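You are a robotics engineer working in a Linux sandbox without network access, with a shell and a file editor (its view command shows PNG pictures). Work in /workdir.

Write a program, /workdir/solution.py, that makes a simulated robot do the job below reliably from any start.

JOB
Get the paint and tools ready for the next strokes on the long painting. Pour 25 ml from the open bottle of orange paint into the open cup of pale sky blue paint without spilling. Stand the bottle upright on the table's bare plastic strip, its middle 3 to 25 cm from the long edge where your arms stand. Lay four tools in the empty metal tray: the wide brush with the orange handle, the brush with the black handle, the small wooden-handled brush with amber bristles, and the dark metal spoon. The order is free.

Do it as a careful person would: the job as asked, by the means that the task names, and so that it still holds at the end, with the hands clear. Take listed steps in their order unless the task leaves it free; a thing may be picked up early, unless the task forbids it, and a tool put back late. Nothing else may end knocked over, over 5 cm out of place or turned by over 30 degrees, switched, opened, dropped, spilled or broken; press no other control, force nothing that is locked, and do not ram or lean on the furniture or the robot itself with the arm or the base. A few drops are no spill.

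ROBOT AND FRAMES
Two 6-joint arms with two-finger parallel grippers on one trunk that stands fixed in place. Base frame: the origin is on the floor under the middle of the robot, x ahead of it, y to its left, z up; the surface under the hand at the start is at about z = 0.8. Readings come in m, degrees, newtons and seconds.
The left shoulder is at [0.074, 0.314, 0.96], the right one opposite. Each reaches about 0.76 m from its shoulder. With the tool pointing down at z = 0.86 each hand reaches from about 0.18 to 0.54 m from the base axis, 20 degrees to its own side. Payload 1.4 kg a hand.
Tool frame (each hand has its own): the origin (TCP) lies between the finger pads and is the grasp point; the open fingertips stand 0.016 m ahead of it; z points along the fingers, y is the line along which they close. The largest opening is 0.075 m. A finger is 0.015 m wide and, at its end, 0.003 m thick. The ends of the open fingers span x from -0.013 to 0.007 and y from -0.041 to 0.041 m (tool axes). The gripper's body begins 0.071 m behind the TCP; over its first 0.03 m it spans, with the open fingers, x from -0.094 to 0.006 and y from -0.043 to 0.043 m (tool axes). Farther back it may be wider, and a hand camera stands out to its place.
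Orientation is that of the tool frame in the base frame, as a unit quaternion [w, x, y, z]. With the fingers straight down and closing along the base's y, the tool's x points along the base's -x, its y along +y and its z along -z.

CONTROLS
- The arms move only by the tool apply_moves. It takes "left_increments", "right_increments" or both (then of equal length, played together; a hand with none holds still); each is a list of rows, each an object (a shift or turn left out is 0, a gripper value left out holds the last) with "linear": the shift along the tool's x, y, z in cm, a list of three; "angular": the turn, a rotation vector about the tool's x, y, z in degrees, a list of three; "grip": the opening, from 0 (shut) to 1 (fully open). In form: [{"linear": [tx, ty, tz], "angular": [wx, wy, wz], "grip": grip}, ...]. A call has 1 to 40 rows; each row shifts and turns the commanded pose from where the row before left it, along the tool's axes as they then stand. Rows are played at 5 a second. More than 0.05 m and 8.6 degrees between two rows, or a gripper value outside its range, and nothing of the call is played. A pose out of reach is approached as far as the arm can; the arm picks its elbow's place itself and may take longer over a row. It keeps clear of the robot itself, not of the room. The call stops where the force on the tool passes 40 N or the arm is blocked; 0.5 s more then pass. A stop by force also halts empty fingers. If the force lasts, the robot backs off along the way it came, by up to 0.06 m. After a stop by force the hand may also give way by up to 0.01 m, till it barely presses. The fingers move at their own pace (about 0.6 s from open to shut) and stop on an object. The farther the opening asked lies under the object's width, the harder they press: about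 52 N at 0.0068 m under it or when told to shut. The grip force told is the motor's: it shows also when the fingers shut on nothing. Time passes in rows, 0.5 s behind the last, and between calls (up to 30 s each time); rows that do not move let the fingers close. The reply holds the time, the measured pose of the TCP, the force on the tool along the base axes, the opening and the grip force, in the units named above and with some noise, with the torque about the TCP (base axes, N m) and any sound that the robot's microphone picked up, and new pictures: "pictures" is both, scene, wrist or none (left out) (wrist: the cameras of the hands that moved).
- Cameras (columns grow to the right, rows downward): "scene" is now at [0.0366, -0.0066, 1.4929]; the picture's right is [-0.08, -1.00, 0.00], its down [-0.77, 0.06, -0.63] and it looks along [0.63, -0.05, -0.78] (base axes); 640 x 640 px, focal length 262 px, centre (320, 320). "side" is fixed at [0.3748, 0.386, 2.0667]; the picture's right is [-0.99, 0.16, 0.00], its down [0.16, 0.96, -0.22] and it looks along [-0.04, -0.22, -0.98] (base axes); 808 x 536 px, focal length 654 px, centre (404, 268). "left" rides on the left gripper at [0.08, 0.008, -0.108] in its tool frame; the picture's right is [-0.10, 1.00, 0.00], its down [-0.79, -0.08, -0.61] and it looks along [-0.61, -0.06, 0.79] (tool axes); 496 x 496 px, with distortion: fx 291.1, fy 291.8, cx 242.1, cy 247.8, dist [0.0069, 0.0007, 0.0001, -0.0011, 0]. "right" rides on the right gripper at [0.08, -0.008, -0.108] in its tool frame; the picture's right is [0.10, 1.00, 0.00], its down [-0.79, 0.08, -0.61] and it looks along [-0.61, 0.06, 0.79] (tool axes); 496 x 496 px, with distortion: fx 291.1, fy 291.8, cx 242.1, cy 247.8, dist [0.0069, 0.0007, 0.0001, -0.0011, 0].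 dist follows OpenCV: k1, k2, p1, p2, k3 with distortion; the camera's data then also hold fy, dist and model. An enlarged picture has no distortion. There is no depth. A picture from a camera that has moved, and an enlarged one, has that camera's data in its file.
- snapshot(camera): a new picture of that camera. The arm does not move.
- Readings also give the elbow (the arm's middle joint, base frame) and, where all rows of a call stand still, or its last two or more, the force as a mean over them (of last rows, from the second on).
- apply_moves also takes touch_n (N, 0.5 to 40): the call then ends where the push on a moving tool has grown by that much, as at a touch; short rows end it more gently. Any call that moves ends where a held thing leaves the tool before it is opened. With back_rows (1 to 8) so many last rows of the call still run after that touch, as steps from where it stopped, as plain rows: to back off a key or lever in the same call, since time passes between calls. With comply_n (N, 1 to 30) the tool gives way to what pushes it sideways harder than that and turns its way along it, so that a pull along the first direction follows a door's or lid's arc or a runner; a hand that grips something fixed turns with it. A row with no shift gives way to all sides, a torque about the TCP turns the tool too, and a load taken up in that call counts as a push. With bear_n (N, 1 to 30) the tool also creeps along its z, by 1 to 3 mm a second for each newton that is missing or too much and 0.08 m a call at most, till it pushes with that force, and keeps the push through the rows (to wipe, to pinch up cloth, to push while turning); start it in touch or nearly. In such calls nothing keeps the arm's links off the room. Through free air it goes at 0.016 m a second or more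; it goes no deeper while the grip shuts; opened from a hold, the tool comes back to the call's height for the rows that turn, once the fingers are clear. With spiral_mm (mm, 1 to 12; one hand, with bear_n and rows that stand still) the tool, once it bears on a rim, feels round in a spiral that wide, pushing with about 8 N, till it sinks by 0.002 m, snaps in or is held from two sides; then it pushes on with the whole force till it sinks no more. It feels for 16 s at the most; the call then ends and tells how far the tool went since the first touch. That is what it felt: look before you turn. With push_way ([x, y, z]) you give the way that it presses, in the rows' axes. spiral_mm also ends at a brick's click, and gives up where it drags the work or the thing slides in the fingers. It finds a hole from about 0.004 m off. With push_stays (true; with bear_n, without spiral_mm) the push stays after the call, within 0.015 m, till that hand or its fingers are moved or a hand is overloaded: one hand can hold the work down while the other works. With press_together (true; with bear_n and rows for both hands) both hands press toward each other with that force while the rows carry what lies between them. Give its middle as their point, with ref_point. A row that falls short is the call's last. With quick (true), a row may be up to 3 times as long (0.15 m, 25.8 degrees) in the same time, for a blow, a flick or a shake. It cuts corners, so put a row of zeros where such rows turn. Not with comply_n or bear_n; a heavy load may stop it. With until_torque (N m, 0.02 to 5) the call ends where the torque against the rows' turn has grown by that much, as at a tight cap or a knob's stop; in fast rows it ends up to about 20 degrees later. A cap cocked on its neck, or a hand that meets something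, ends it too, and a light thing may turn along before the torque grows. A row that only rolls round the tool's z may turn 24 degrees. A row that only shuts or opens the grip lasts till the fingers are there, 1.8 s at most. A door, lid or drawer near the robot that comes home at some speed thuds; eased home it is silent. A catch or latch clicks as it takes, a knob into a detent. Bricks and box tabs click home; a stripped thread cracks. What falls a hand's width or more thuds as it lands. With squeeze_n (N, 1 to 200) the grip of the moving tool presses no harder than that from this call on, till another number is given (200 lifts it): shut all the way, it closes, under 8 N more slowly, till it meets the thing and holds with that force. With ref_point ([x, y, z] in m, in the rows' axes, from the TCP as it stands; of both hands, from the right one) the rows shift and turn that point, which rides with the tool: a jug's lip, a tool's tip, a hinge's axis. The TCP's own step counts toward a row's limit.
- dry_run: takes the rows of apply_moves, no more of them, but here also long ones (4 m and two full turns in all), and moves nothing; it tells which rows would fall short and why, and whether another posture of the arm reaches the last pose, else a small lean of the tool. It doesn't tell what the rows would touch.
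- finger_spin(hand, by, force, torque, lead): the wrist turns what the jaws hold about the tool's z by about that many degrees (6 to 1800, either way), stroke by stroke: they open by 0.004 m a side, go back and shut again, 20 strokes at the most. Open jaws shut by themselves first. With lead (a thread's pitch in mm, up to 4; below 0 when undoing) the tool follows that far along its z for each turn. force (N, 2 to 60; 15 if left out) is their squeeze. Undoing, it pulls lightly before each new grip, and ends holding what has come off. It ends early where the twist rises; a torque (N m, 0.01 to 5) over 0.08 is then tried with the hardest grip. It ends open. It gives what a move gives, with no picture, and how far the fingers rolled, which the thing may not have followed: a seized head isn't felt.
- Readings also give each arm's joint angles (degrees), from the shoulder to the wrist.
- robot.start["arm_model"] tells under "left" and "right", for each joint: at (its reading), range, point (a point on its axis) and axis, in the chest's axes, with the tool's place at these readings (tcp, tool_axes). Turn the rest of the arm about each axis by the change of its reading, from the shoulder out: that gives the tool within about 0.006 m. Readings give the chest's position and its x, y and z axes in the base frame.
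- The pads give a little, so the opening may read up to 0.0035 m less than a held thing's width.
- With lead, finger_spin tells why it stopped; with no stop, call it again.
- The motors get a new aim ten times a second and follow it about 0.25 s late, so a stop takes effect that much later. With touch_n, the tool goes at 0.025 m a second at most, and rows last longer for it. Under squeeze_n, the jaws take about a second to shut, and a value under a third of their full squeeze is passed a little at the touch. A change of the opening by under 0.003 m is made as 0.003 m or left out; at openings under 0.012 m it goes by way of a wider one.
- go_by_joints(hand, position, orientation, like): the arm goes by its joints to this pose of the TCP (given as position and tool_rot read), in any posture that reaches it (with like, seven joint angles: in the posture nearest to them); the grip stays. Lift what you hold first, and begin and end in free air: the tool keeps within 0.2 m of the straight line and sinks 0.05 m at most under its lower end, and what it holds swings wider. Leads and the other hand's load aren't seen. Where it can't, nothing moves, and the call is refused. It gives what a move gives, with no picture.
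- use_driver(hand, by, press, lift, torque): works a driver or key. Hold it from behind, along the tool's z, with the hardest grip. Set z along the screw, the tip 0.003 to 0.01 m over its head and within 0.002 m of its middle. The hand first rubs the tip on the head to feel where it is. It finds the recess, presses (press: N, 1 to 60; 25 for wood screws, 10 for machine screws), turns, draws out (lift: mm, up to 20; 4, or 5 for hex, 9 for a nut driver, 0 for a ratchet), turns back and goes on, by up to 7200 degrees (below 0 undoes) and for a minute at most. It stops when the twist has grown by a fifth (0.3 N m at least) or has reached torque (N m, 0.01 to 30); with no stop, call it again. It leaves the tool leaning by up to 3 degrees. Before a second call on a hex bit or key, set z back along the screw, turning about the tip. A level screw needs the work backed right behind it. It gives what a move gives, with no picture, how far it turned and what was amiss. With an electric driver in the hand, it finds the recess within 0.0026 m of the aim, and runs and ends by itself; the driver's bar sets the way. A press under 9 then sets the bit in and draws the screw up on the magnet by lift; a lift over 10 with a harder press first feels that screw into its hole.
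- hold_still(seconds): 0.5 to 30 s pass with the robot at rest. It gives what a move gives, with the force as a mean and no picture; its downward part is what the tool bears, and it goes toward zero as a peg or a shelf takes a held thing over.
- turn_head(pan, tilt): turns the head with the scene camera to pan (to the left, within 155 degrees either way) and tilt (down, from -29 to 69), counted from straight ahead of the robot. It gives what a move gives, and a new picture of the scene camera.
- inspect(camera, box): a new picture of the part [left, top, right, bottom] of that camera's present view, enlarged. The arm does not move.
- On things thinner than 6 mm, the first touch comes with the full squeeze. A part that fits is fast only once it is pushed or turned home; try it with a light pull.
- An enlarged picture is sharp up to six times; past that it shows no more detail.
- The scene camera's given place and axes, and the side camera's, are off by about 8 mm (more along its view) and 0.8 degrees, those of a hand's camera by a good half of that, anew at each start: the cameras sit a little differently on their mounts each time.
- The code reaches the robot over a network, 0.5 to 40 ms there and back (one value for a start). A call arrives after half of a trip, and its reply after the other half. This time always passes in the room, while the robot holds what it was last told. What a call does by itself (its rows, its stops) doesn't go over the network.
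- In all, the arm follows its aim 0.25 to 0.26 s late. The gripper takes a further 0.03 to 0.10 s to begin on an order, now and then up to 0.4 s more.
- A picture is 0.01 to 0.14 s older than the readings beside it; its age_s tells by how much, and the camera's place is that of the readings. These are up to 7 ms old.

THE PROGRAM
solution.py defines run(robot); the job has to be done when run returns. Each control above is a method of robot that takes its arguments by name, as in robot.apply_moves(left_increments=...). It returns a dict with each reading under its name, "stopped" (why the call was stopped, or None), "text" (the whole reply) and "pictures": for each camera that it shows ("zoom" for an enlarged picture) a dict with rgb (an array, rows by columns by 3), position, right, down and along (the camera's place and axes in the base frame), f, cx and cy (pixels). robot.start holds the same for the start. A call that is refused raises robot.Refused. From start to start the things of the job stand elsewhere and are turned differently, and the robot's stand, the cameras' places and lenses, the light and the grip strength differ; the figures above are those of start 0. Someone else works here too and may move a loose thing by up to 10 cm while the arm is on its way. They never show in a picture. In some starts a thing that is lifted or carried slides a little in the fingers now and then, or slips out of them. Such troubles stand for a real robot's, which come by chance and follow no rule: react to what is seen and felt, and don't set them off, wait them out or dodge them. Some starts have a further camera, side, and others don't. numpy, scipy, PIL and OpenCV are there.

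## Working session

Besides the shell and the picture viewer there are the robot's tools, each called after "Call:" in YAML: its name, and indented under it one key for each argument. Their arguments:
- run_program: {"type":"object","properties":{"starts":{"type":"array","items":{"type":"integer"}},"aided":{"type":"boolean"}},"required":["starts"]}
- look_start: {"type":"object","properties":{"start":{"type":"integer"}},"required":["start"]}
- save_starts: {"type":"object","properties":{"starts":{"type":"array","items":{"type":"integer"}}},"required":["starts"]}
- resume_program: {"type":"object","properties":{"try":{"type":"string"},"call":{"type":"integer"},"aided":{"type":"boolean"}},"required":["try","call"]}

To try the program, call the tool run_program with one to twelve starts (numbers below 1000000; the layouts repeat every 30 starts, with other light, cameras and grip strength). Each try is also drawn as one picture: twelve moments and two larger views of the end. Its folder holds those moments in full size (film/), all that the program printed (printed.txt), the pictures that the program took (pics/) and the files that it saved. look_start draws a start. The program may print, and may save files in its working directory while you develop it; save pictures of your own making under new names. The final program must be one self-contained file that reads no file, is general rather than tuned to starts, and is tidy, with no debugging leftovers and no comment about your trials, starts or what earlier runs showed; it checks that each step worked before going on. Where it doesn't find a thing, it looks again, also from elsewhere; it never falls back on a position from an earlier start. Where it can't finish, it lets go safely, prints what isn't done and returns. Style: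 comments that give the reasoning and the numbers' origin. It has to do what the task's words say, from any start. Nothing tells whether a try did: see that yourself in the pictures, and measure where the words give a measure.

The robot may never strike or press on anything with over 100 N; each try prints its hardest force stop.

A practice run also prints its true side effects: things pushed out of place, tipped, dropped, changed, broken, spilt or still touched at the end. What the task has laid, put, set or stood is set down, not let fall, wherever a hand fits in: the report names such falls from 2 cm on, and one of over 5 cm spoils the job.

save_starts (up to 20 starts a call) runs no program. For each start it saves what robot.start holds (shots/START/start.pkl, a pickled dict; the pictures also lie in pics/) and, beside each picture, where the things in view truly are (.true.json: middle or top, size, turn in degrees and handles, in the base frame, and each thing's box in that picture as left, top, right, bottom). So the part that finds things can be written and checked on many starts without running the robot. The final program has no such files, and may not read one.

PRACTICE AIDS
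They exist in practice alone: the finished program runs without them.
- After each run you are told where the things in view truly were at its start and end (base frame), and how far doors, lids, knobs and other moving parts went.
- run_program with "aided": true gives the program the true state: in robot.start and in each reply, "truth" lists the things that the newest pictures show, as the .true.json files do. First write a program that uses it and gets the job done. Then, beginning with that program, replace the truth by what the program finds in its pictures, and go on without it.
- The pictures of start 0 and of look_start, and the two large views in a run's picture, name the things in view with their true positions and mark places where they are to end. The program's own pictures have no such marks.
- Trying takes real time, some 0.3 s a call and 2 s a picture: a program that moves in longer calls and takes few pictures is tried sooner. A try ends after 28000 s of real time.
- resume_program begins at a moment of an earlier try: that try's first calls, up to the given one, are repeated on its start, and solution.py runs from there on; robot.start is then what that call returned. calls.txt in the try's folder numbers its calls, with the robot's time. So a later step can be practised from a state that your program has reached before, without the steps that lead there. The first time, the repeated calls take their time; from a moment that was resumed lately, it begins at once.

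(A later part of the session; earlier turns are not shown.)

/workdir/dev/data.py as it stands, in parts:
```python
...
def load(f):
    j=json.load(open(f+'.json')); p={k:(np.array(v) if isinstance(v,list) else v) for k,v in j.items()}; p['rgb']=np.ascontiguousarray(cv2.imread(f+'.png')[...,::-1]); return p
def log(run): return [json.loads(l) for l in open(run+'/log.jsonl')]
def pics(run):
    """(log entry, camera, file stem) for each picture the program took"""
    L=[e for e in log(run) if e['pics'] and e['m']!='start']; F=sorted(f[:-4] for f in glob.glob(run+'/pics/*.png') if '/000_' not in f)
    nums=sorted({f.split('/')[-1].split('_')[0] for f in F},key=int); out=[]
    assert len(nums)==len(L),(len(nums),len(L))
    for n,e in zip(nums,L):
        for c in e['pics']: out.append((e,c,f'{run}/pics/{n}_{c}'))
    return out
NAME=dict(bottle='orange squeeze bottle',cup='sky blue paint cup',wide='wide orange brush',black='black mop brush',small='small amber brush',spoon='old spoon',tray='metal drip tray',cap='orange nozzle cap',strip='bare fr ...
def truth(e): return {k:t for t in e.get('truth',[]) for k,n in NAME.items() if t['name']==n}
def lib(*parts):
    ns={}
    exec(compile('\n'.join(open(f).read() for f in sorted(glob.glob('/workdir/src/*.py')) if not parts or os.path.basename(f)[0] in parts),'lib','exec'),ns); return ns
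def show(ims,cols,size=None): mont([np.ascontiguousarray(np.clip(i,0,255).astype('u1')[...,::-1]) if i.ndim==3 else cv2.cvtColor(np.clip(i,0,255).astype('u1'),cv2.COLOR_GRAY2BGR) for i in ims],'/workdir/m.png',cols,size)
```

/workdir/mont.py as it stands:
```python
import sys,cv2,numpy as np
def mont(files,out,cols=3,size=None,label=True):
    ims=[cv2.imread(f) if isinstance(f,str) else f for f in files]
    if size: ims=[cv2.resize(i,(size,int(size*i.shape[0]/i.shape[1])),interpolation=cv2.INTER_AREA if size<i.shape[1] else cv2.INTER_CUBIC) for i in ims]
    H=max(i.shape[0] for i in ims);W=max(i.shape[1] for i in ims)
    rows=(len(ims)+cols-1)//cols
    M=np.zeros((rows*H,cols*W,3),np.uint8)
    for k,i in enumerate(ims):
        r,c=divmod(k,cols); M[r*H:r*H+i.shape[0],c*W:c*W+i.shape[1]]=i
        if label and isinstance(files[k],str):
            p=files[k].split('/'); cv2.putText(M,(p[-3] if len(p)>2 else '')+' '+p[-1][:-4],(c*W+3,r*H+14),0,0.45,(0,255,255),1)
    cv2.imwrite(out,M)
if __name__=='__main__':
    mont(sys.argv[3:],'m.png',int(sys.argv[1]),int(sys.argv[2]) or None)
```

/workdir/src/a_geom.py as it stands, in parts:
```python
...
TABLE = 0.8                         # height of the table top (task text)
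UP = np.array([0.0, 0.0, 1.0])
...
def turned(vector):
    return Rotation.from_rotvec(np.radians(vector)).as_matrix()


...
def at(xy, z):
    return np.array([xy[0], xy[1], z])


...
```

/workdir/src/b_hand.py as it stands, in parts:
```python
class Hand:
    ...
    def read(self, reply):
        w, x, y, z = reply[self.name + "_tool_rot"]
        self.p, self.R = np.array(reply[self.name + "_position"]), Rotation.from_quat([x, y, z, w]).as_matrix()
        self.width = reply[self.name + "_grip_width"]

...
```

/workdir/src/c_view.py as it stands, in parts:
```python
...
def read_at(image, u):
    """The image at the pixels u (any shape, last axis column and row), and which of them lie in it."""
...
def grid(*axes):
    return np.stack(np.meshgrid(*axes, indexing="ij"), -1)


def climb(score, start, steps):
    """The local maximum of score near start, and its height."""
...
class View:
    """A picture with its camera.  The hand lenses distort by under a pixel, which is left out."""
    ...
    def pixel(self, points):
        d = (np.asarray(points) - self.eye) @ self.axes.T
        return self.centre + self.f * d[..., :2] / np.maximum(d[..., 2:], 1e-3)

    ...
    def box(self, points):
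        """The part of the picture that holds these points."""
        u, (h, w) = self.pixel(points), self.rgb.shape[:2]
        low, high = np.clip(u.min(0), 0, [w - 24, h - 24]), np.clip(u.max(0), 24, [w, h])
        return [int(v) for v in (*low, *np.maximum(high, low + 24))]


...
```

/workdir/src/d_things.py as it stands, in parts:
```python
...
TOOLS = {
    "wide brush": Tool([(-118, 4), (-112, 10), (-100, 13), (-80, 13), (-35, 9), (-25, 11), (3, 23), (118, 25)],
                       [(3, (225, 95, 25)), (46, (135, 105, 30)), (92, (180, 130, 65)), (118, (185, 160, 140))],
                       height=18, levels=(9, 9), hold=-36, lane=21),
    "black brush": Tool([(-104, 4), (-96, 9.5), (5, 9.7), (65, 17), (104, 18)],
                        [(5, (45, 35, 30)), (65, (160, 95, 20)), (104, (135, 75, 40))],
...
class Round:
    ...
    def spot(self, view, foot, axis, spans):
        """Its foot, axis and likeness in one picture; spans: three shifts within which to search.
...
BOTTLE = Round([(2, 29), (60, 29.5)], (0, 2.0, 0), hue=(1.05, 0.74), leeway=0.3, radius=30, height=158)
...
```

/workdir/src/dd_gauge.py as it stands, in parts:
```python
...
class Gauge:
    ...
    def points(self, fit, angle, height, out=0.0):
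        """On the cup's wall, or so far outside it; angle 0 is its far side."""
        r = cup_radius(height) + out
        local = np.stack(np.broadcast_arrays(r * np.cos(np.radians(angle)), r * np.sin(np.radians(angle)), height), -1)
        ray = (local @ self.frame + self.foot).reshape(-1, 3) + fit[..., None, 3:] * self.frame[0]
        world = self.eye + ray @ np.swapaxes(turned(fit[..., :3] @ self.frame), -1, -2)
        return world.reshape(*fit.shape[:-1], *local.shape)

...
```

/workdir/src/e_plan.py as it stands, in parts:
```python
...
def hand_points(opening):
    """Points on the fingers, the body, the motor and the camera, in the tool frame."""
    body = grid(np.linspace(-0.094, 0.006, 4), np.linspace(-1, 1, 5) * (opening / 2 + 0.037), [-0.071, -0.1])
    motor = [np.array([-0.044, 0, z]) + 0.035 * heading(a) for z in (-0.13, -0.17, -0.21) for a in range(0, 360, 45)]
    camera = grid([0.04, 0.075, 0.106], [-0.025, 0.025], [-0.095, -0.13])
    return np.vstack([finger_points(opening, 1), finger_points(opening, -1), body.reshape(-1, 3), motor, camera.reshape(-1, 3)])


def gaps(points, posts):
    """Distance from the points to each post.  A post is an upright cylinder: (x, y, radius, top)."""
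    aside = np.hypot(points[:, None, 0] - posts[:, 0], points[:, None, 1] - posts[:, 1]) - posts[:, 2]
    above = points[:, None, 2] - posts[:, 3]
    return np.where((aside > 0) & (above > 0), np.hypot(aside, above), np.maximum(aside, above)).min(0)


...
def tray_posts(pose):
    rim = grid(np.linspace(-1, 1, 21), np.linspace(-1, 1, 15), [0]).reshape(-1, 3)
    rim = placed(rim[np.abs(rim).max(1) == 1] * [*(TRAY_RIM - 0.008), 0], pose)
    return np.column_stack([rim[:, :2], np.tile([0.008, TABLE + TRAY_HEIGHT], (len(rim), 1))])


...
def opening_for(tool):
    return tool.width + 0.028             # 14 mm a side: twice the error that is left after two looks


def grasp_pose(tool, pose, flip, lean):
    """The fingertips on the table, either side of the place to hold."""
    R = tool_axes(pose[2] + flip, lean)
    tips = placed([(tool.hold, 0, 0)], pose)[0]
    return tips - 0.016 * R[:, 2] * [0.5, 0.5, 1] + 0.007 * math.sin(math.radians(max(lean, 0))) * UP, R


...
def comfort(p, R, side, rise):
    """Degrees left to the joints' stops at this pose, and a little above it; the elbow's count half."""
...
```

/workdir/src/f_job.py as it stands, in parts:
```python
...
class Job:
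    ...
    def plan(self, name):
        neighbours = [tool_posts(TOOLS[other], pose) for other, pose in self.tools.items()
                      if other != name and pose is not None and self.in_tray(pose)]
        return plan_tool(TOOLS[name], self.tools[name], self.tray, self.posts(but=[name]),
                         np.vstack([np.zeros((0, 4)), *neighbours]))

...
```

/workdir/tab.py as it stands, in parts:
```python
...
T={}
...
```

View /workdir/m.png

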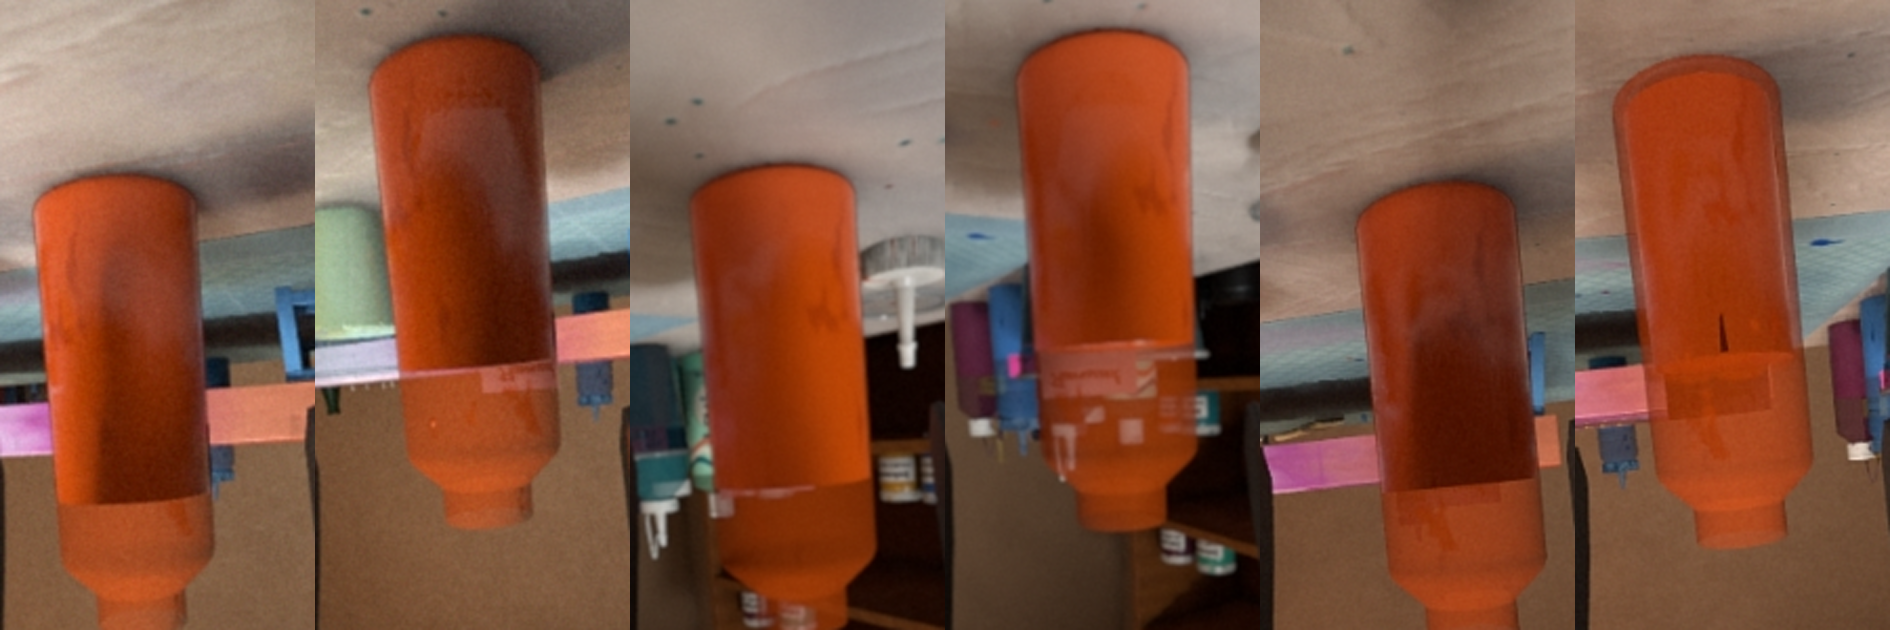

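```bash
cd /workdir; cat > dev/blevel.py <<'E'
from data import *
L=lib('a','c','d'); globals().update({k:L[k] for k in 'UP rot heading Rotation bearing View BOTTLE at TABLE read_at climb turned'.split()})
PROF=np.array([(3,29.6),(129.5,29.6),(143.5,17.2),(158,17.2)])/1000
def pts(v,x,ang,z,r):
    foot=x[:3]; ax=turned([x[3],x[4],0])@UP; to=v.eye-foot; to=to-ax*(to@ax); to/=np.linalg.norm(to); s=np.cross(ax,to)
    return foot+r[...,None]*(np.cos(ang)[...,None]*to+np.sin(ang)[...,None]*s)+z[...,None]*ax
def score(v,x,gap,prof=PROF):
    far=np.linalg.norm((v.eye-x[:3])[:2]); z=np.concatenate([np.linspace(0.008,0.125,24),np.linspace(prof[1,0]+0.003,prof[2,0]-0.002,10),np.linspace(0.147,0.156,4)]); r=np.interp(z,*prof.T); sl=((z>prof[1,0])&(z<prof[2,0]))*1.0
    a=np.arccos(r/far); arc=np.radians(np.linspace(-65,65,20)); top=np.radians(np.linspace(-50,50,10))
    A=np.concatenate([a,-a,arc,top]); Z=np.concatenate([z,z,arc*0+0.0005,top*0+0.158]); R=np.concatenate([r,r,arc*0+0.029,top*0+0.0172])
    dz=np.concatenate([sl*0.7,sl*0.7,arc*0-1,top*0+1]); dr=np.concatenate([1-0.3*sl,1-0.3*sl,arc*0,top*0])
    i,s1=v.read(pts(v,x,A,Z-gap*dz,R-gap*dr)); o,s2=v.read(pts(v,x,A,Z+gap*dz,R+gap*dr))
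    return (np.tanh((i-o)[:,1]*2.5)*s1*s2).mean()
def level(f,centre,im=False):
    v=View(load(f)); foot,ax,s=BOTTLE.spot(v,at(centre,TABLE),UP,np.eye(3)*0.025); best=None
    line=(foot-v.eye)/np.linalg.norm(foot-v.eye)
    for d in (-0.01,0,0.01):
        x=np.array([*(foot+d*line),0,0])
        for gap in (0.003,0.002,0.001,0.001,0.0007): x,s=climb(lambda x:score(v,x,gap),x,np.array([gap,gap,gap,gap*600,gap*600]))
        if best is None or s>best[1]: best=x,s
    x,s=best; Z,A=np.meshgrid(np.arange(0.165,-0.006,-0.0002),np.radians(np.linspace(-70,70,200)),indexing='ij')
    u=v.pixel(pts(v,x,A,Z,np.interp(Z,*PROF.T)-0.0008)); T=read_at(v.tones,u)[0]; st=np.tanh(np.linalg.norm(np.roll(T,4,0)-np.roll(T,-4,0),axis=-1)/0.15).mean(1); z=Z[:,0]; st*=(z>0.06)&(z<0.12)
    return z[st.argmax()]*1000,st.max(),s,read_at(v.rgb,u)[0]
if __name__=='__main__':
    ims=[]
    for run in sys.argv[1:]:
        P=pics(run); out=[]
        for tag in ('look 0.100','back'):
            e,c,f=[x for x in P if x[0]['tag']==tag][-1]; z,q,s,im=level(f,truth(e)['bottle']['centre']); out.append(z); im=im.astype('f')*1.5; im[int((165-z)/0.2),:30]=255; ims.append(im); print(run,tag,round(z,1),round(q,2),round(s,2))
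        print('   ml',round((out[0]-out[1])*np.pi*2.87**2/10,1))
    cv2.imwrite('m.png',np.hstack(ims).clip(0,255).astype('u1')[...,::-1])
E
./py dev/blevel.py runs/020_start3 runs/020_start17 runs/020_start10
```

```text
runs/020_start3 look 0.100 106.8 0.95 0.58
runs/020_start3 back 97.8 0.97 0.57
   ml 23.3
runs/020_start17 look 0.100 102.4 0.88 0.56
runs/020_start17 back 94.8 0.92 0.61
   ml 19.7
runs/020_start10 look 0.100 100.2 0.94 0.59
runs/020_start10 back 92.0 0.79 0.65
   ml 21.2
```

View /workdir/m.png

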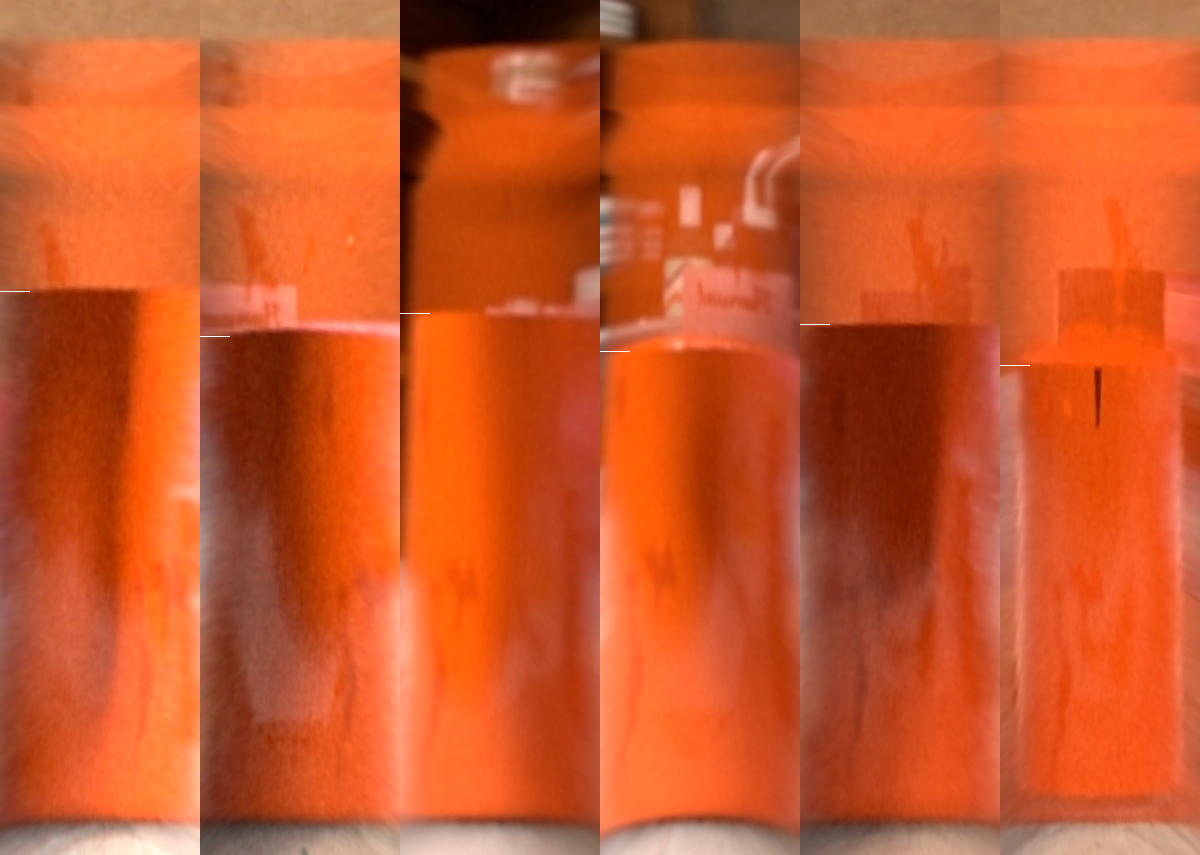

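```bash
cd /workdir; cat > /tmp/g2.py <<'E'
from data import *
import ast,re
L=lib(); ims=[]; View=L['View']
H=np.arange(0.045,0.09,0.0001); A=np.linspace(-55,55,80)
def steps(wall):
    step = np.roll(wall, 5, 0) - np.roll(wall, -5, 0); step[:5] = step[-5:] = 0
    return np.tanh(step[..., 0] / 0.15 + np.linalg.norm(step[..., 1:], axis=-1) / 0.3)
for run in sys.argv[1:]:
    g=[l for l in open(run+'/notes.txt') if l.startswith('gauge')][0]; a=re.findall(r'\[.*?\]',g); fit=np.array(ast.literal_eval(a[0])); cup=np.array(ast.literal_eval(a[1]))
    P=[(e,c,f) for e,c,f in pics(run) if e['tag'] in('pour','after')]
    v0=View(load([f for e,c,f in pics(run) if e['tag']=='obs'][0])); G=L['Gauge'](v0.eye,cup); G.fit=fit
    def wall(v,sl): return v.read(G.points(fit,A,H[:,None]+sl*np.sin(np.radians(A))))[0]
    v=View(load(P[0][2]))
    def sharp(w): return np.tanh((np.roll(w,3,0)-np.roll(w,-3,0))[5:270,:,0]/0.4).mean(1).max()
    sl=max(np.arange(-0.004,0.0041,0.0002),key=lambda s:sharp(wall(v,s))); w0=wall(v,sl); st=steps(w0).mean(1); i0=(st*(H<0.072)).argmax(); print(run,'slant',sl,H[i0],st[i0])
    bg=w0.copy(); i=i0; row=[]; out=[]; prev=w0
    for e,c,f in P:
        w=wall(View(load(f)),sl); dr=np.median((w-bg)[i+40:i+120].reshape(-1,3),0); bg=bg+dr
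        d=np.linalg.norm((w-bg)*(1,0.7,0.7),axis=-1); ch=np.tanh((d/0.1)**2)
        cs=np.cumsum(ch[i0+3:]-0.5,0); per=cs.argmax(0)+i0+3; idf=np.median(per)
        # edge per column near the level
        g=np.linalg.norm((np.roll(w,2,0)-np.roll(w,-2,0))*(1,0.7,0.7),axis=-1); i=int(idf); win=g[i-10:i+8]; pe=win.argmax(0)+i-10; ie=np.median(pe)
        rough=np.median(np.abs(pe-cv2.blur(pe[None].astype('f'),(15,1))[0]))
        tex=np.abs(w[i-35:i-12,:,0]-cv2.GaussianBlur(w[...,0],(0,0),2)[i-35:i-12])[:,20:60].mean()*1000
        near=np.abs(w[i-70:i-20,:,0]-cv2.GaussianBlur(w[...,0],(0,0),2)[i-70:i-20]).mean()*1000
        bg[i+30:]=w[i+30:]; out.append('%.1f/%.1f/%.1f/%.1f'%((idf-i0)/10,(ie-i0)/10,rough,near))
        im=np.repeat(ch[i0-30:i0+110,::3,None]*255,3,-1); im[i-i0+30,:5]=(0,0,255); row.append(np.pad(im[::-1],((0,3),(0,3),(0,0)),constant_values=90))
    print(' '.join(out)); im=np.hstack(row); ims.append(np.pad(im,((0,4),(0,max(0,1900-im.shape[1])),(0,0)))[:,:1900])
cv2.imwrite('m.png',np.vstack(ims))
E
./py /tmp/g2.py runs/020_start3 runs/020_start17 runs/020_start10
```

```text
runs/020_start3 slant 1.734723475976807e-18 0.06400000000000054 0.99960345
0.3/0.0/0.3/5.8 2.1/1.2/3.3/6.1 2.1/2.1/3.2/7.5 2.1/2.1/3.3/7.5 2.1/2.0/3.3/7.2 2.0/1.0/4.4/7.8 2.2/2.0/2.7/7.1 2.1/1.8/4.6/7.3 2.2/1.9/2.5/7.1 2.1/2.2/2.6/7.4 2.2/2.1/2.4/6.1 2.2/2.2/3.1/7.1 2.2/2.2/3.3/7.1 2.2/2.2/4.3/7.3 2.2/1.2/3.8/7.4 2.2/2.1/3.4/6.9 2.2/1.2/4.6/7.2 2.2/2.2/4.5/7.7 2.2/1.3/3.3/6.6 2.2/1.8/4.2/8.2 2.2/2.0/3.5/6.7 2.2/1.2/4.6/9.0 2.2/1.2/2.5/8.0 2.2/2.0/4.1/7.5 2.3/2.1/3.3/7.9 2.1/1.1/1.9/7.7 2.2/2.0/3.6/12.2 1.8/1.1/0.5/12.2 1.8/1.1/0.5/12.0 2.0/1.2/0.6/11.0 2.2/1.4/0.4/11.6 2.2/1.9/0.8/15.3 2.8/2.4/0.5/15.7 3.1/2.9/0.7/14.8 4.1/3.4/0.7/14.0 4.0/3.8/0.3/13.9 4.3/4.0/0.4/13.7 4.5/4.2/0.5/15.1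 4.8/4.6/0.5/15.8 5.0/4.8/0.6/15.8 5.4/5.1/0.7/19.6 6.0/5.7/0.7/21.2 6.5/6.2/0.7/18.5 6.7/6.5/0.4/17.2 8.3/7.3/1.4/14.1 7.7/7.1/0.7/18.4 7.8/7.3/0.8/19.5 8.1/7.3/0.7/21.0
runs/020_start17 slant 0.00020000000000000226 0.060900000000000454 0.8056677
0.3/-0.1/0.8/15.6 0.3/-0.2/0.8/14.8 0.3/-0.3/0.8/14.1 0.3/-0.2/1.0/15.3 0.3/-0.2/0.7/14.2 0.3/-0.4/0.8/14.2 0.3/-0.2/0.8/14.5 0.3/-0.2/1.1/16.8 0.3/-0.1/0.7/15.0 0.3/-0.7/0.3/14.5 0.3/-0.7/0.3/8.8 0.3/-0.7/0.2/8.6 0.3/-0.7/0.2/8.8 0.3/-0.7/0.3/8.4 0.3/-0.7/0.2/8.5 0.3/-0.7/0.4/8.9 0.3/-0.7/0.3/8.6 0.3/-0.7/0.4/8.5 0.3/-0.7/0.2/8.7 0.3/-0.7/0.3/8.8 0.3/-0.7/0.4/8.5 0.3/-0.7/0.2/8.7 0.3/-0.7/0.2/8.8 0.3/-0.7/0.3/8.8 0.3/-0.3/0.5/16.1 0.3/-0.7/0.3/14.9 0.3/-0.7/0.5/17.7 0.3/-0.1/0.6/14.7 0.3/-0.4/0.7/15.3 0.3/0.0/0.9/14.7 0.4/0.3/0.6/13.1 0.7/0.6/0.8/15.1 1.3/1.3/0.6/14.6 2.0/1.6/0.8/14.8 2.8/2.4/0.8/13.2 2.9/2.9/0.7/13.8 3.6/3.3/0.7/14.7 4.0/3.9/0.6/13.9 4.3/4.1/0.7/14.2 4.8/4.5/1.1/14.0 5.1/5.0/1.0/17.2 5.4/5.3/1.0/14.5 5.7/5.4/0.8/16.3 5.6/5.5/1.0/16.0 5.8/5.7/0.7/14.8 6.1/5.9/0.7/17.3 6.3/6.0/0.6/19.7 6.5/6.2/0.6/15.2 6.7/6.5/0.5/13.8 6.9/6.6/0.7/15.2 8.0/7.0/0.8/15.4 7.9/7.1/0.7/15.8 8.1/7.6/0.8/18.0 8.5/7.8/1.1/18.8 8.8/8.3/2.9/20.8 8.9/8.8/2.1/18.2
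runs/020_start10 slant 0.0010000000000000026 0.060900000000000454 0.99405897
0.3/0.0/0.4/7.5 0.3/0.0/0.3/7.5 0.3/0.1/0.2/7.7 0.3/0.0/0.4/7.7 0.3/0.1/0.2/7.8 0.3/0.1/0.3/8.0 0.3/0.1/0.4/8.1 0.3/0.1/0.3/8.1 0.3/0.1/0.4/8.2 0.3/0.1/0.2/8.1 0.3/0.1/0.4/8.4 0.3/0.1/0.4/8.4 0.3/0.1/0.3/8.4 0.3/0.1/0.4/8.4 0.3/0.1/0.4/8.6 0.3/0.1/0.3/8.7 0.3/0.1/0.4/8.7 0.3/0.2/0.4/8.8 0.4/0.2/0.7/9.1 1.4/0.9/0.5/8.1 1.9/0.9/0.3/7.4 1.8/0.8/0.7/8.8 1.3/0.9/0.5/9.0 1.6/1.1/0.7/9.0 1.8/1.2/1.0/8.2 1.7/1.4/0.5/9.1 2.2/2.1/0.7/9.3 2.8/2.5/0.5/9.2 3.5/3.3/0.7/9.3 4.3/3.8/1.3/9.6 4.5/4.5/0.9/12.3 4.9/4.8/0.5/12.4 5.2/5.1/0.9/12.4 5.6/5.5/0.9/13.4 6.0/6.0/1.4/11.7 6.5/6.2/2.6/10.9 6.5/6.3/1.0/12.2 7.0/6.9/0.7/10.5 7.1/6.9/0.9/13.0 7.1/6.9/0.7/11.4 7.0/6.7/0.9/11.8[ WARN:0@2.906] global loadsave.cpp:1063 imwrite_ Unsupported depth image for selected encoder is fallbacked to CV_8U.
```

View /workdir/m.png

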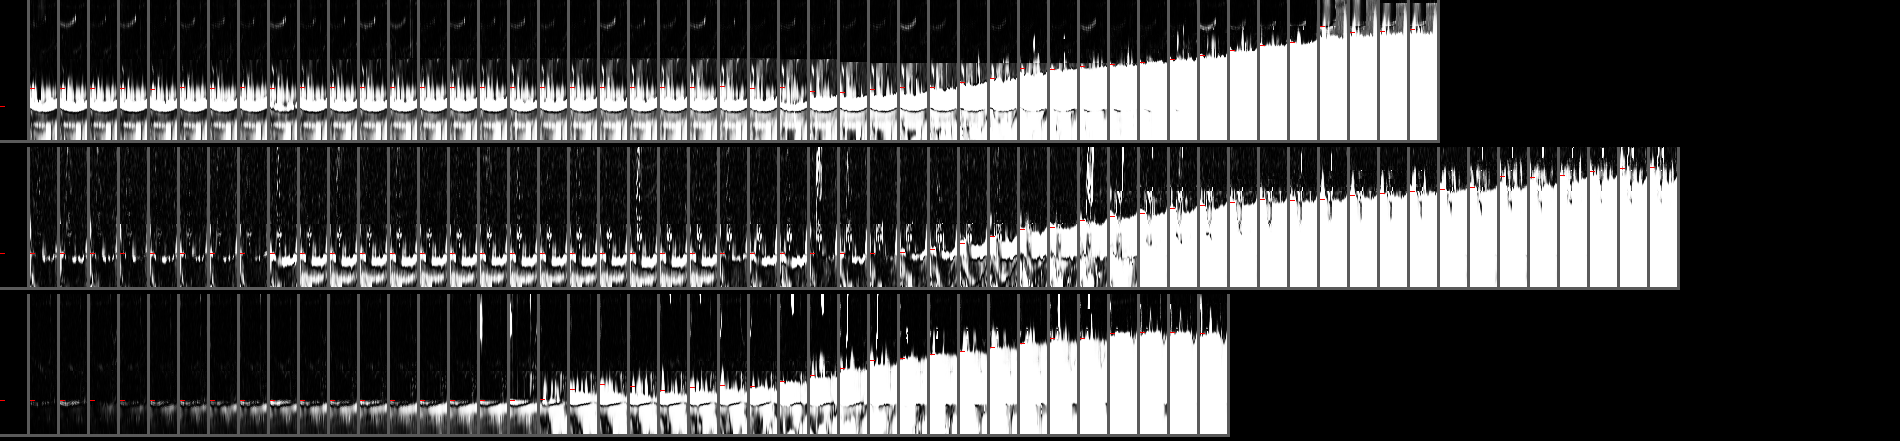

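```bash
cd /workdir; cat /tmp/p1.py; cat /tmp/p2.py; cat tab.py | head -30
```

```text
from data import *
globals().update(lib())
from tab import T
import time
K={'wide brush':'wide','black brush':'black','small brush':'small','spoon':'spoon'}
for s in range(30):
    th={k:T[s][1].get(n) for k,n in NAME.items()}
    for q in (s+30,):
        if q in T: th={k:v or T[q][1].get(NAME[k]) for k,v in th.items()}
    if any(th[k] is None for k in ('wide','black','small','spoon','tray','bottle','cup')): print(s,'missing'); continue
    P={n:np.array([*th[k]['centre'][:2],th[k]['yaw']+180*(k=='spoon')]) for n,k in K.items()}
    tray=np.array([*th['tray']['centre'][:2],th['tray']['yaw']]); done=[]; out=''; t=time.time()
    for n in TOOLS:
        posts=np.vstack([tray_posts(tray),[[*th['bottle']['centre'][:2],0.03,0.958],[*th['cup']['centre'][:2],0.04,0.894]]]+[tool_posts(TOOLS[m],P[m]) for m in P if m!=n])
        nb=np.vstack([np.zeros((0,4))]+[tool_posts(TOOLS[m],P[m]) for m in done])
        b=plan_tool(TOOLS[n],P[n],tray,posts,nb)
        if b is None: out+=' | NONE'+' '*22; continue
        _,clear,side,flip,lean,slot,roll=b
        e1=comfort(*grasp_pose(TOOLS[n],P[n],flip,lean),side,0.05); e2=comfort(*laying_pose(TOOLS[n],slot,flip,lean,roll),side,0.05)
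        own=tool_posts(TOOLS[n],slot); g=(np.linalg.norm(own[:,None,:2]-nb[:,:2],axis=-1)-own[:,2:3]-nb[:,2]).min() if len(nb) else 0
        out+=' | %s c%2.0f l%2d r%3d e%2.0f,%2.0f g%2.0f'%('L' if side>0 else 'R',clear*1000,lean,roll,e1,e2,g*1000); P[n]=slot; done.append(n)
    print('%2d'%s,out,'%.0fs'%(time.time()-t))
from data import *
from tab import T
import time
globals().update(lib())
K={'wide brush':'wide','black brush':'black','small brush':'small','spoon':'spoon'}
j=Job.__new__(Job)
for s in range(30):
    t={k:T[s][1].get(n) for k,n in NAME.items()}; xy=lambda k:np.array(t[k]['centre'][:2])
    j.tools={n:np.array([*xy(k),t[k]['yaw']+180*(k=='spoon')]) for n,k in K.items() if t[k]}
    j.tray=np.array([*xy('tray'),t['tray']['yaw']]); j.bottle=xy('bottle'); j.cup=xy('cup'); j.cap=xy('cap') if t['cap'] else None
    t0=time.process_time(); m,c,yaw,lean=plan_hold(j.bottle,j.posts(['bottle'])); rad=bearing(at(j.bottle,0)-arm_base(1))
    ease=min(comfort(*holding_pose(at(j.bottle,TABLE),yaw,lean,b),1,0.04) for b in BACKS)
    way,tw=plan_pour(j.cup,lean,j.posts(['bottle'])); pts=np.vstack([hand_points(0.06),bottle_points(lean)])
    P=[pouring_pose(j.cup,lean,way,tw,x) for x in (40,55,70,88)]
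    p,R=holding_pose(at(j.bottle,TABLE+0.035),yaw,lean)
    poses,lack=route((p,R),P[0],1,pts,j.posts(['bottle']),0.02,4); ax=R.T@UP
    edge=t['strip']['top'][0]-0.145; t1=time.process_time(); st=plan_stand(edge,lambda x:1,j.posts(['bottle']),lean); t2=time.process_time()
    e=holding_pose(at(st[0],TABLE+0.035),st[1],lean); p2,l2=route(P[0],e,1,pts,j.posts(['bottle']),0.02,4)
    print(s,'clr %3.0f sw %3.0f lean %d ease %2.0f| way %4.0f tw %d ease %2.0f clr %2.0f | lack %2.0f n %d tilt %2.0f z %.2f | edge+%.2f y %.2f lack %2.0f tilt %2.0f t %.1f %.1f'%(c*1e3,yaw-rad,lean,ease,way,tw,min(comfort(*x,1,.02) for x in P),1e3*min(gaps(pts@R.T+p,j.posts(['bottle'])).min() for p,R in P),lack*1e3,len(poses),max(np.degrees(np.arccos((R@ax)[2].clip(-1,1))) for p,R in poses),max(p[2] for p,R in poses),st[0][0]-edge,st[0][1],l2*1e3,max(np.degrees(np.arccos((R@ax)[2].clip(-1,1))) for p,R in p2),t1-t0,t2-t1))
import pickle,json,glob,os,numpy as np
names=['orange squeeze bottle','sky blue paint cup','wide orange brush','black mop brush','small amber brush','old spoon','metal drip tray','orange nozzle cap','sky blue cup lid','bare front strip']
T={}
for s in sorted(int(x) for x in os.listdir('shots')):
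    d=pickle.load(open(f'shots/{s}/start.pkl','rb'))
    th={}
    for f in glob.glob(f'shots/{s}/pics/*.true.json'):
        for t in json.load(open(f))['things']: th[t['name']]=t
    T[s]=(d,th)
if __name__=='__main__':
  for n in names:
    print(n)
    for s,(d,th) in T.items():
        t=th.get(n)
        print('  ',s,None if t is None else (t.get('centre',t.get('top')),t['size'],t['yaw'],t.get('tilt')))
  for s,(d,th) in T.items():
    print(s,list(d['pictures']),d['left_position'],d['right_position'],d['head pan, tilt'],d['chest position'],d['pictures']['scene']['f'],[n for n in th if n not in names])
```

```bash
cd /workdir; cat > /tmp/p3.py <<'E'
from data import *
from tab import T
import time
globals().update(lib())
K={'wide brush':'wide','black brush':'black','small brush':'small','spoon':'spoon'}
j=Job.__new__(Job); ims=[]
for s in range(30):
    t={k:T[s][1].get(n) for k,n in NAME.items()}; xy=lambda k:np.array(t[k]['centre'][:2])
    if any(t[k] is None for k in K.values()): print(s,'missing'); continue
    j.tools={n:np.array([*xy(k),t[k]['yaw']+180*(k=='spoon')]) for n,k in K.items() if t[k]}
    j.tray=np.array([*xy('tray'),t['tray']['yaw']]); j.bottle=xy('bottle'); j.cup=xy('cup'); j.cap=xy('cap') if t['cap'] else None
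    out='%2d b%s c%s '%(s,j.bottle,j.cup); todo=list(TOOLS); t0=time.process_time(); moved=False
    while todo:
        pl={n:j.plan(n) for n in todo}; ok=[n for n in todo if pl[n]]
        n=max(ok,key=lambda n:min(pl[n][1],0.012))
        if pl[n][1]<0.008 and not moved:
            moved=True; b=j.bottle; j.bottle=None; out+=' [BOTTLE %s %.0f]'%(n,pl[n][1]*1000); continue
        out+=' %s %s%.0f'%(n[:2],'LR'[pl[n][2]<0],pl[n][1]*1000); j.tools[n]=pl[n][5]; todo.remove(n)
    print(out,'%.1fs'%(time.process_time()-t0))
E
./py /tmp/p3.py
```

```text
 0 b[0.539 0.444] c[0.52 0.21]  bl R25 sm R70 sp L63 wi L11 0.6s
 1 b[0.45  0.386] c[0.52 0.26]  wi L35 sm R95 sp L26 [BOTTLE black brush 4] bl L4 0.6s
 2 b[0.534 0.381] c[0.52 0.26]  wi L35 bl R24 sm R83 sp L53 0.8s
 3 b[0.525 0.261] c[0.52 0.16]  wi R16 bl R27 sm R82 sp R102 1.3s
 4 b[0.456 0.234] c[0.557 0.179]  wi R35 bl R25 sm R62 sp L21 1.9s
 5 b[0.485 0.421] c[0.52 0.26]  wi L35 bl L14 sm R54 sp L9 0.6s
 6 b[0.514 0.345] c[0.48  0.243]  wi R49 bl R25 sm R19 sp L39 1.2s
 7 b[0.503 0.414] c[0.53  0.211]  wi R30 bl R60 sm R71 sp L71 0.8s
 8 b[0.415 0.385] c[0.482 0.217]  wi L34 bl R34 sm R53 sp L11 1.3s
 9 b[0.486 0.438] c[0.454 0.211]  wi L27 bl R22 sm R33 sp L40 0.8s
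10 b[0.535 0.343] c[0.514 0.222]  wi L28 bl R24 sm R94 sp L28 1.3s
11 b[0.374 0.452] c[0.47 0.26]  wi L39 bl R21 sm R79 [BOTTLE spoon 3] sp L54 0.5s
12 b[0.376 0.402] c[0.47 0.26]  wi L35 bl R25 sm R48 sp L29 0.6s
13 b[0.479 0.34 ] c[0.52 0.21]  wi L22 bl R15 sm R80 sp L46 0.9s
14 b[0.505 0.387] c[0.52 0.21]  bl R39 sm R19 sp L72 [BOTTLE wide brush -7] wi L-7 0.7s
15 b[0.489 0.402] c[0.461 0.264]  wi L21 bl L30 sm R34 sp L24 0.5s
16 b[0.443 0.424] c[0.52 0.26]  wi L34 bl R24 sm R26 sp L55 0.7s
17 b[0.38  0.447] c[0.488 0.333]  wi L26 bl R21 sm R36 sp L48 1.1s
18 b[0.425 0.273] c[0.594 0.293]  wi R31 sm R56 sp L21 [BOTTLE black brush 7] bl R7 1.8s
19 b[0.37  0.399] c[0.449 0.304]  wi L21 bl R25 sm R78 sp L24 0.7s
20 b[0.384 0.457] c[0.52 0.26]  wi L23 bl R15 sm R49 sp L50 1.0s
21 b[0.523 0.407] c[0.527 0.295]  wi L36 bl R30 sm R69 sp L61 0.7s
22 b[0.481 0.45 ] c[0.513 0.33 ]  wi L36 bl R24 sm R108 sp L28 0.8s
23 b[0.459 0.306] c[0.47 0.21]  wi L39 bl R13 sm R31 sp L45 0.8s
24 b[0.451 0.384] c[0.52 0.16]  wi R35 bl R25 sm R35 sp L73 1.5s
25 b[0.506 0.261] c[0.471 0.156]  wi R19 bl R40 sm R81 sp L64 1.5s
26 b[0.439 0.365] c[0.479 0.168]  wi R20 bl R25 sm R48 sp L27 0.8s
27 b[0.467 0.433] c[0.583 0.278]  wi L46 bl R24 sm R65 sp L31 1.3s
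28 b[0.411 0.366] c[0.52 0.16]  wi R39 bl R19 sm R81 sp L63 1.3s
29 b[0.461 0.418] c[0.47 0.26]  wi L33 bl R25 sm R79 sp L28 0.4s
```

```bash
cd /workdir; cat > /tmp/p4.py <<'E'
from data import *
from tab import T
globals().update(lib())
K={'wide brush':'wide','black brush':'black','small brush':'small','spoon':'spoon'}
j=Job.__new__(Job); ims=[]
for s,name in ((14,'wide brush'),(1,'black brush'),(18,'black brush')):
    t={k:T[s][1].get(n) for k,n in NAME.items()}; xy=lambda k:np.array(t[k]['centre'][:2])
    j.tools={n:np.array([*xy(k),t[k]['yaw']+180*(k=='spoon')]) for n,k in K.items() if t[k]}
    j.tray=np.array([*xy('tray'),t['tray']['yaw']]); j.bottle=xy('bottle'); j.cup=xy('cup'); j.cap=xy('cap') if t['cap'] else None
    print(s,j.tools[name],j.tray,j.cup); tool=TOOLS[name]; pts=hand_points(opening_for(tool))
    for side in (1,-1):
      for flip in (0,180):
        o=''
        for lean in (-20,-10,0,10,20,30):
            p,R=grasp_pose(tool,j.tools[name],flip,lean); e=comfort(p,R,side,0.05)
            if e<-20: continue
            W=pts@R.T+p; o+=' | l%d e%.0f cup %.0f tray %.0f'%(lean,e,1e3*gaps(W,np.array([[*j.cup,0.04,0.894]])).min(),1e3*gaps(W,tray_posts(j.tray)).min())
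        print('  ',side,flip,o)
    pic=T[s][0]['pictures']; v=View(pic['scene']); im=read_at(v.rgb,v.pixel(grid(np.arange(0.68,0.2,-0.001),np.arange(0.55,-0.45,-0.001),[0.805])[:,:,0]))[0]; ims.append(im)
cv2.imwrite('m.png',np.vstack(ims)[...,::-1])
E
./py /tmp/p4.py
```

```text
14 [   0.461    0.132 -180.   ] [  0.428  -0.15  180.   ] [0.52 0.21]
   1 0 
   1 180  | l0 e4 cup -18 tray 127 | l10 e24 cup -15 tray 127 | l20 e33 cup -9 tray 125 | l30 e40 cup -7 tray 123
   -1 0 
   -1 180 
1 [0.421 0.086 0.   ] [   0.409   -0.057 -179.   ] [0.52 0.26]
   1 0  | l-20 e-15 cup 73 tray -0 | l-10 e7 cup 73 tray 4 | l0 e22 cup 74 tray 4 | l10 e36 cup 77 tray 4 | l20 e42 cup 83 tray 4 | l30 e48 cup 93 tray 4
   1 180 
   -1 0  | l20 e17 cup 83 tray 4 | l30 e25 cup 93 tray 4
   -1 180  | l-20 e-6 cup 125 tray -1 | l-10 e-8 cup 116 tray 4 | l0 e-10 cup 110 tray 4
18 [   0.443   -0.034 -180.   ] [ 0.475 -0.18   0.   ] [0.594 0.293]
   1 0  | l-20 e-15 cup 269 tray 2 | l-10 e-16 cup 263 tray 7 | l0 e-18 cup 257 tray 7
   1 180  | l20 e19 cup 236 tray 7 | l30 e28 cup 242 tray 7
   -1 0 
   -1 180  | l0 e0 cup 230 tray 7 | l10 e21 cup 232 tray 7 | l20 e30 cup 236 tray 7 | l30 e37 cup 242 tray 7
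```

View /workdir/m.png

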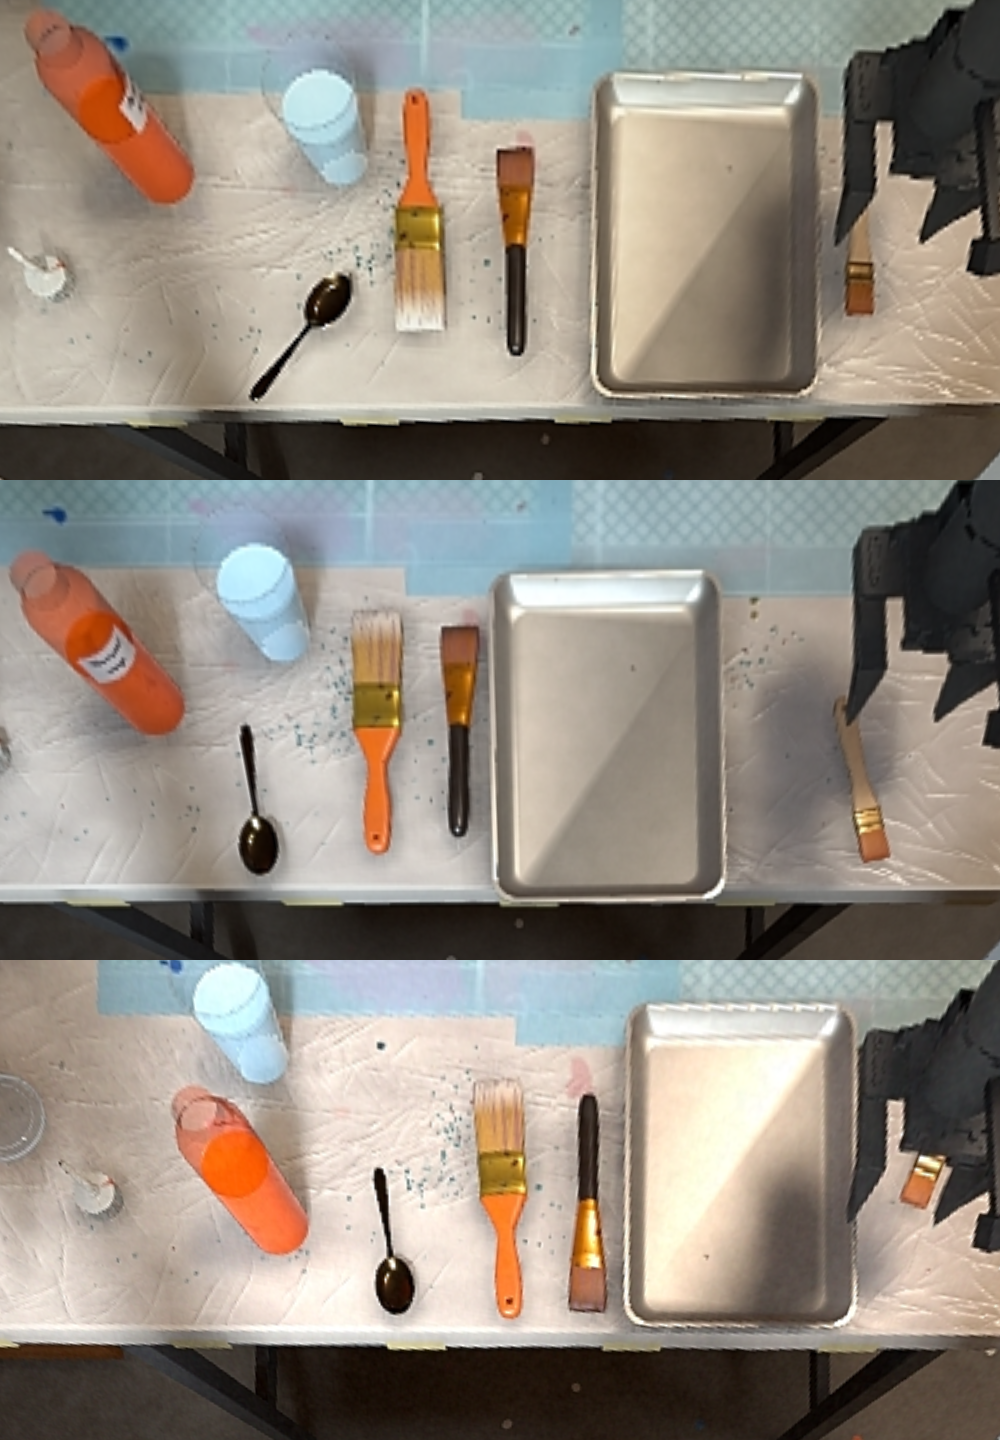

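```bash
cd /workdir; cat > /tmp/v4.py <<'E'
from data import *
L=lib(); ims=[]
for run in sys.argv[1:]:
    P=pics(run); cup=np.array(truth(log(run)[0])['cup']['centre'])
    for e,c,f in [x for x in P if x[0]['tag'].split(' ')[0] in('cup0','align') and x[1]=='zoom'][:3]:
        v=L['View'](load(f)); b=v.box(cup+L['corners']((-0.04,-0.04,0.0),(0.04,0.04,0.04))); ims.append(cv2.resize(v.rgb[b[1]:b[3],b[0]:b[2]],(310,310),interpolation=cv2.INTER_CUBIC))
show(ims,6)
E
./py /tmp/v4.py runs/020_start{3,17,10} runs/019_start{3,17,10}
```

```text
(no output)
```

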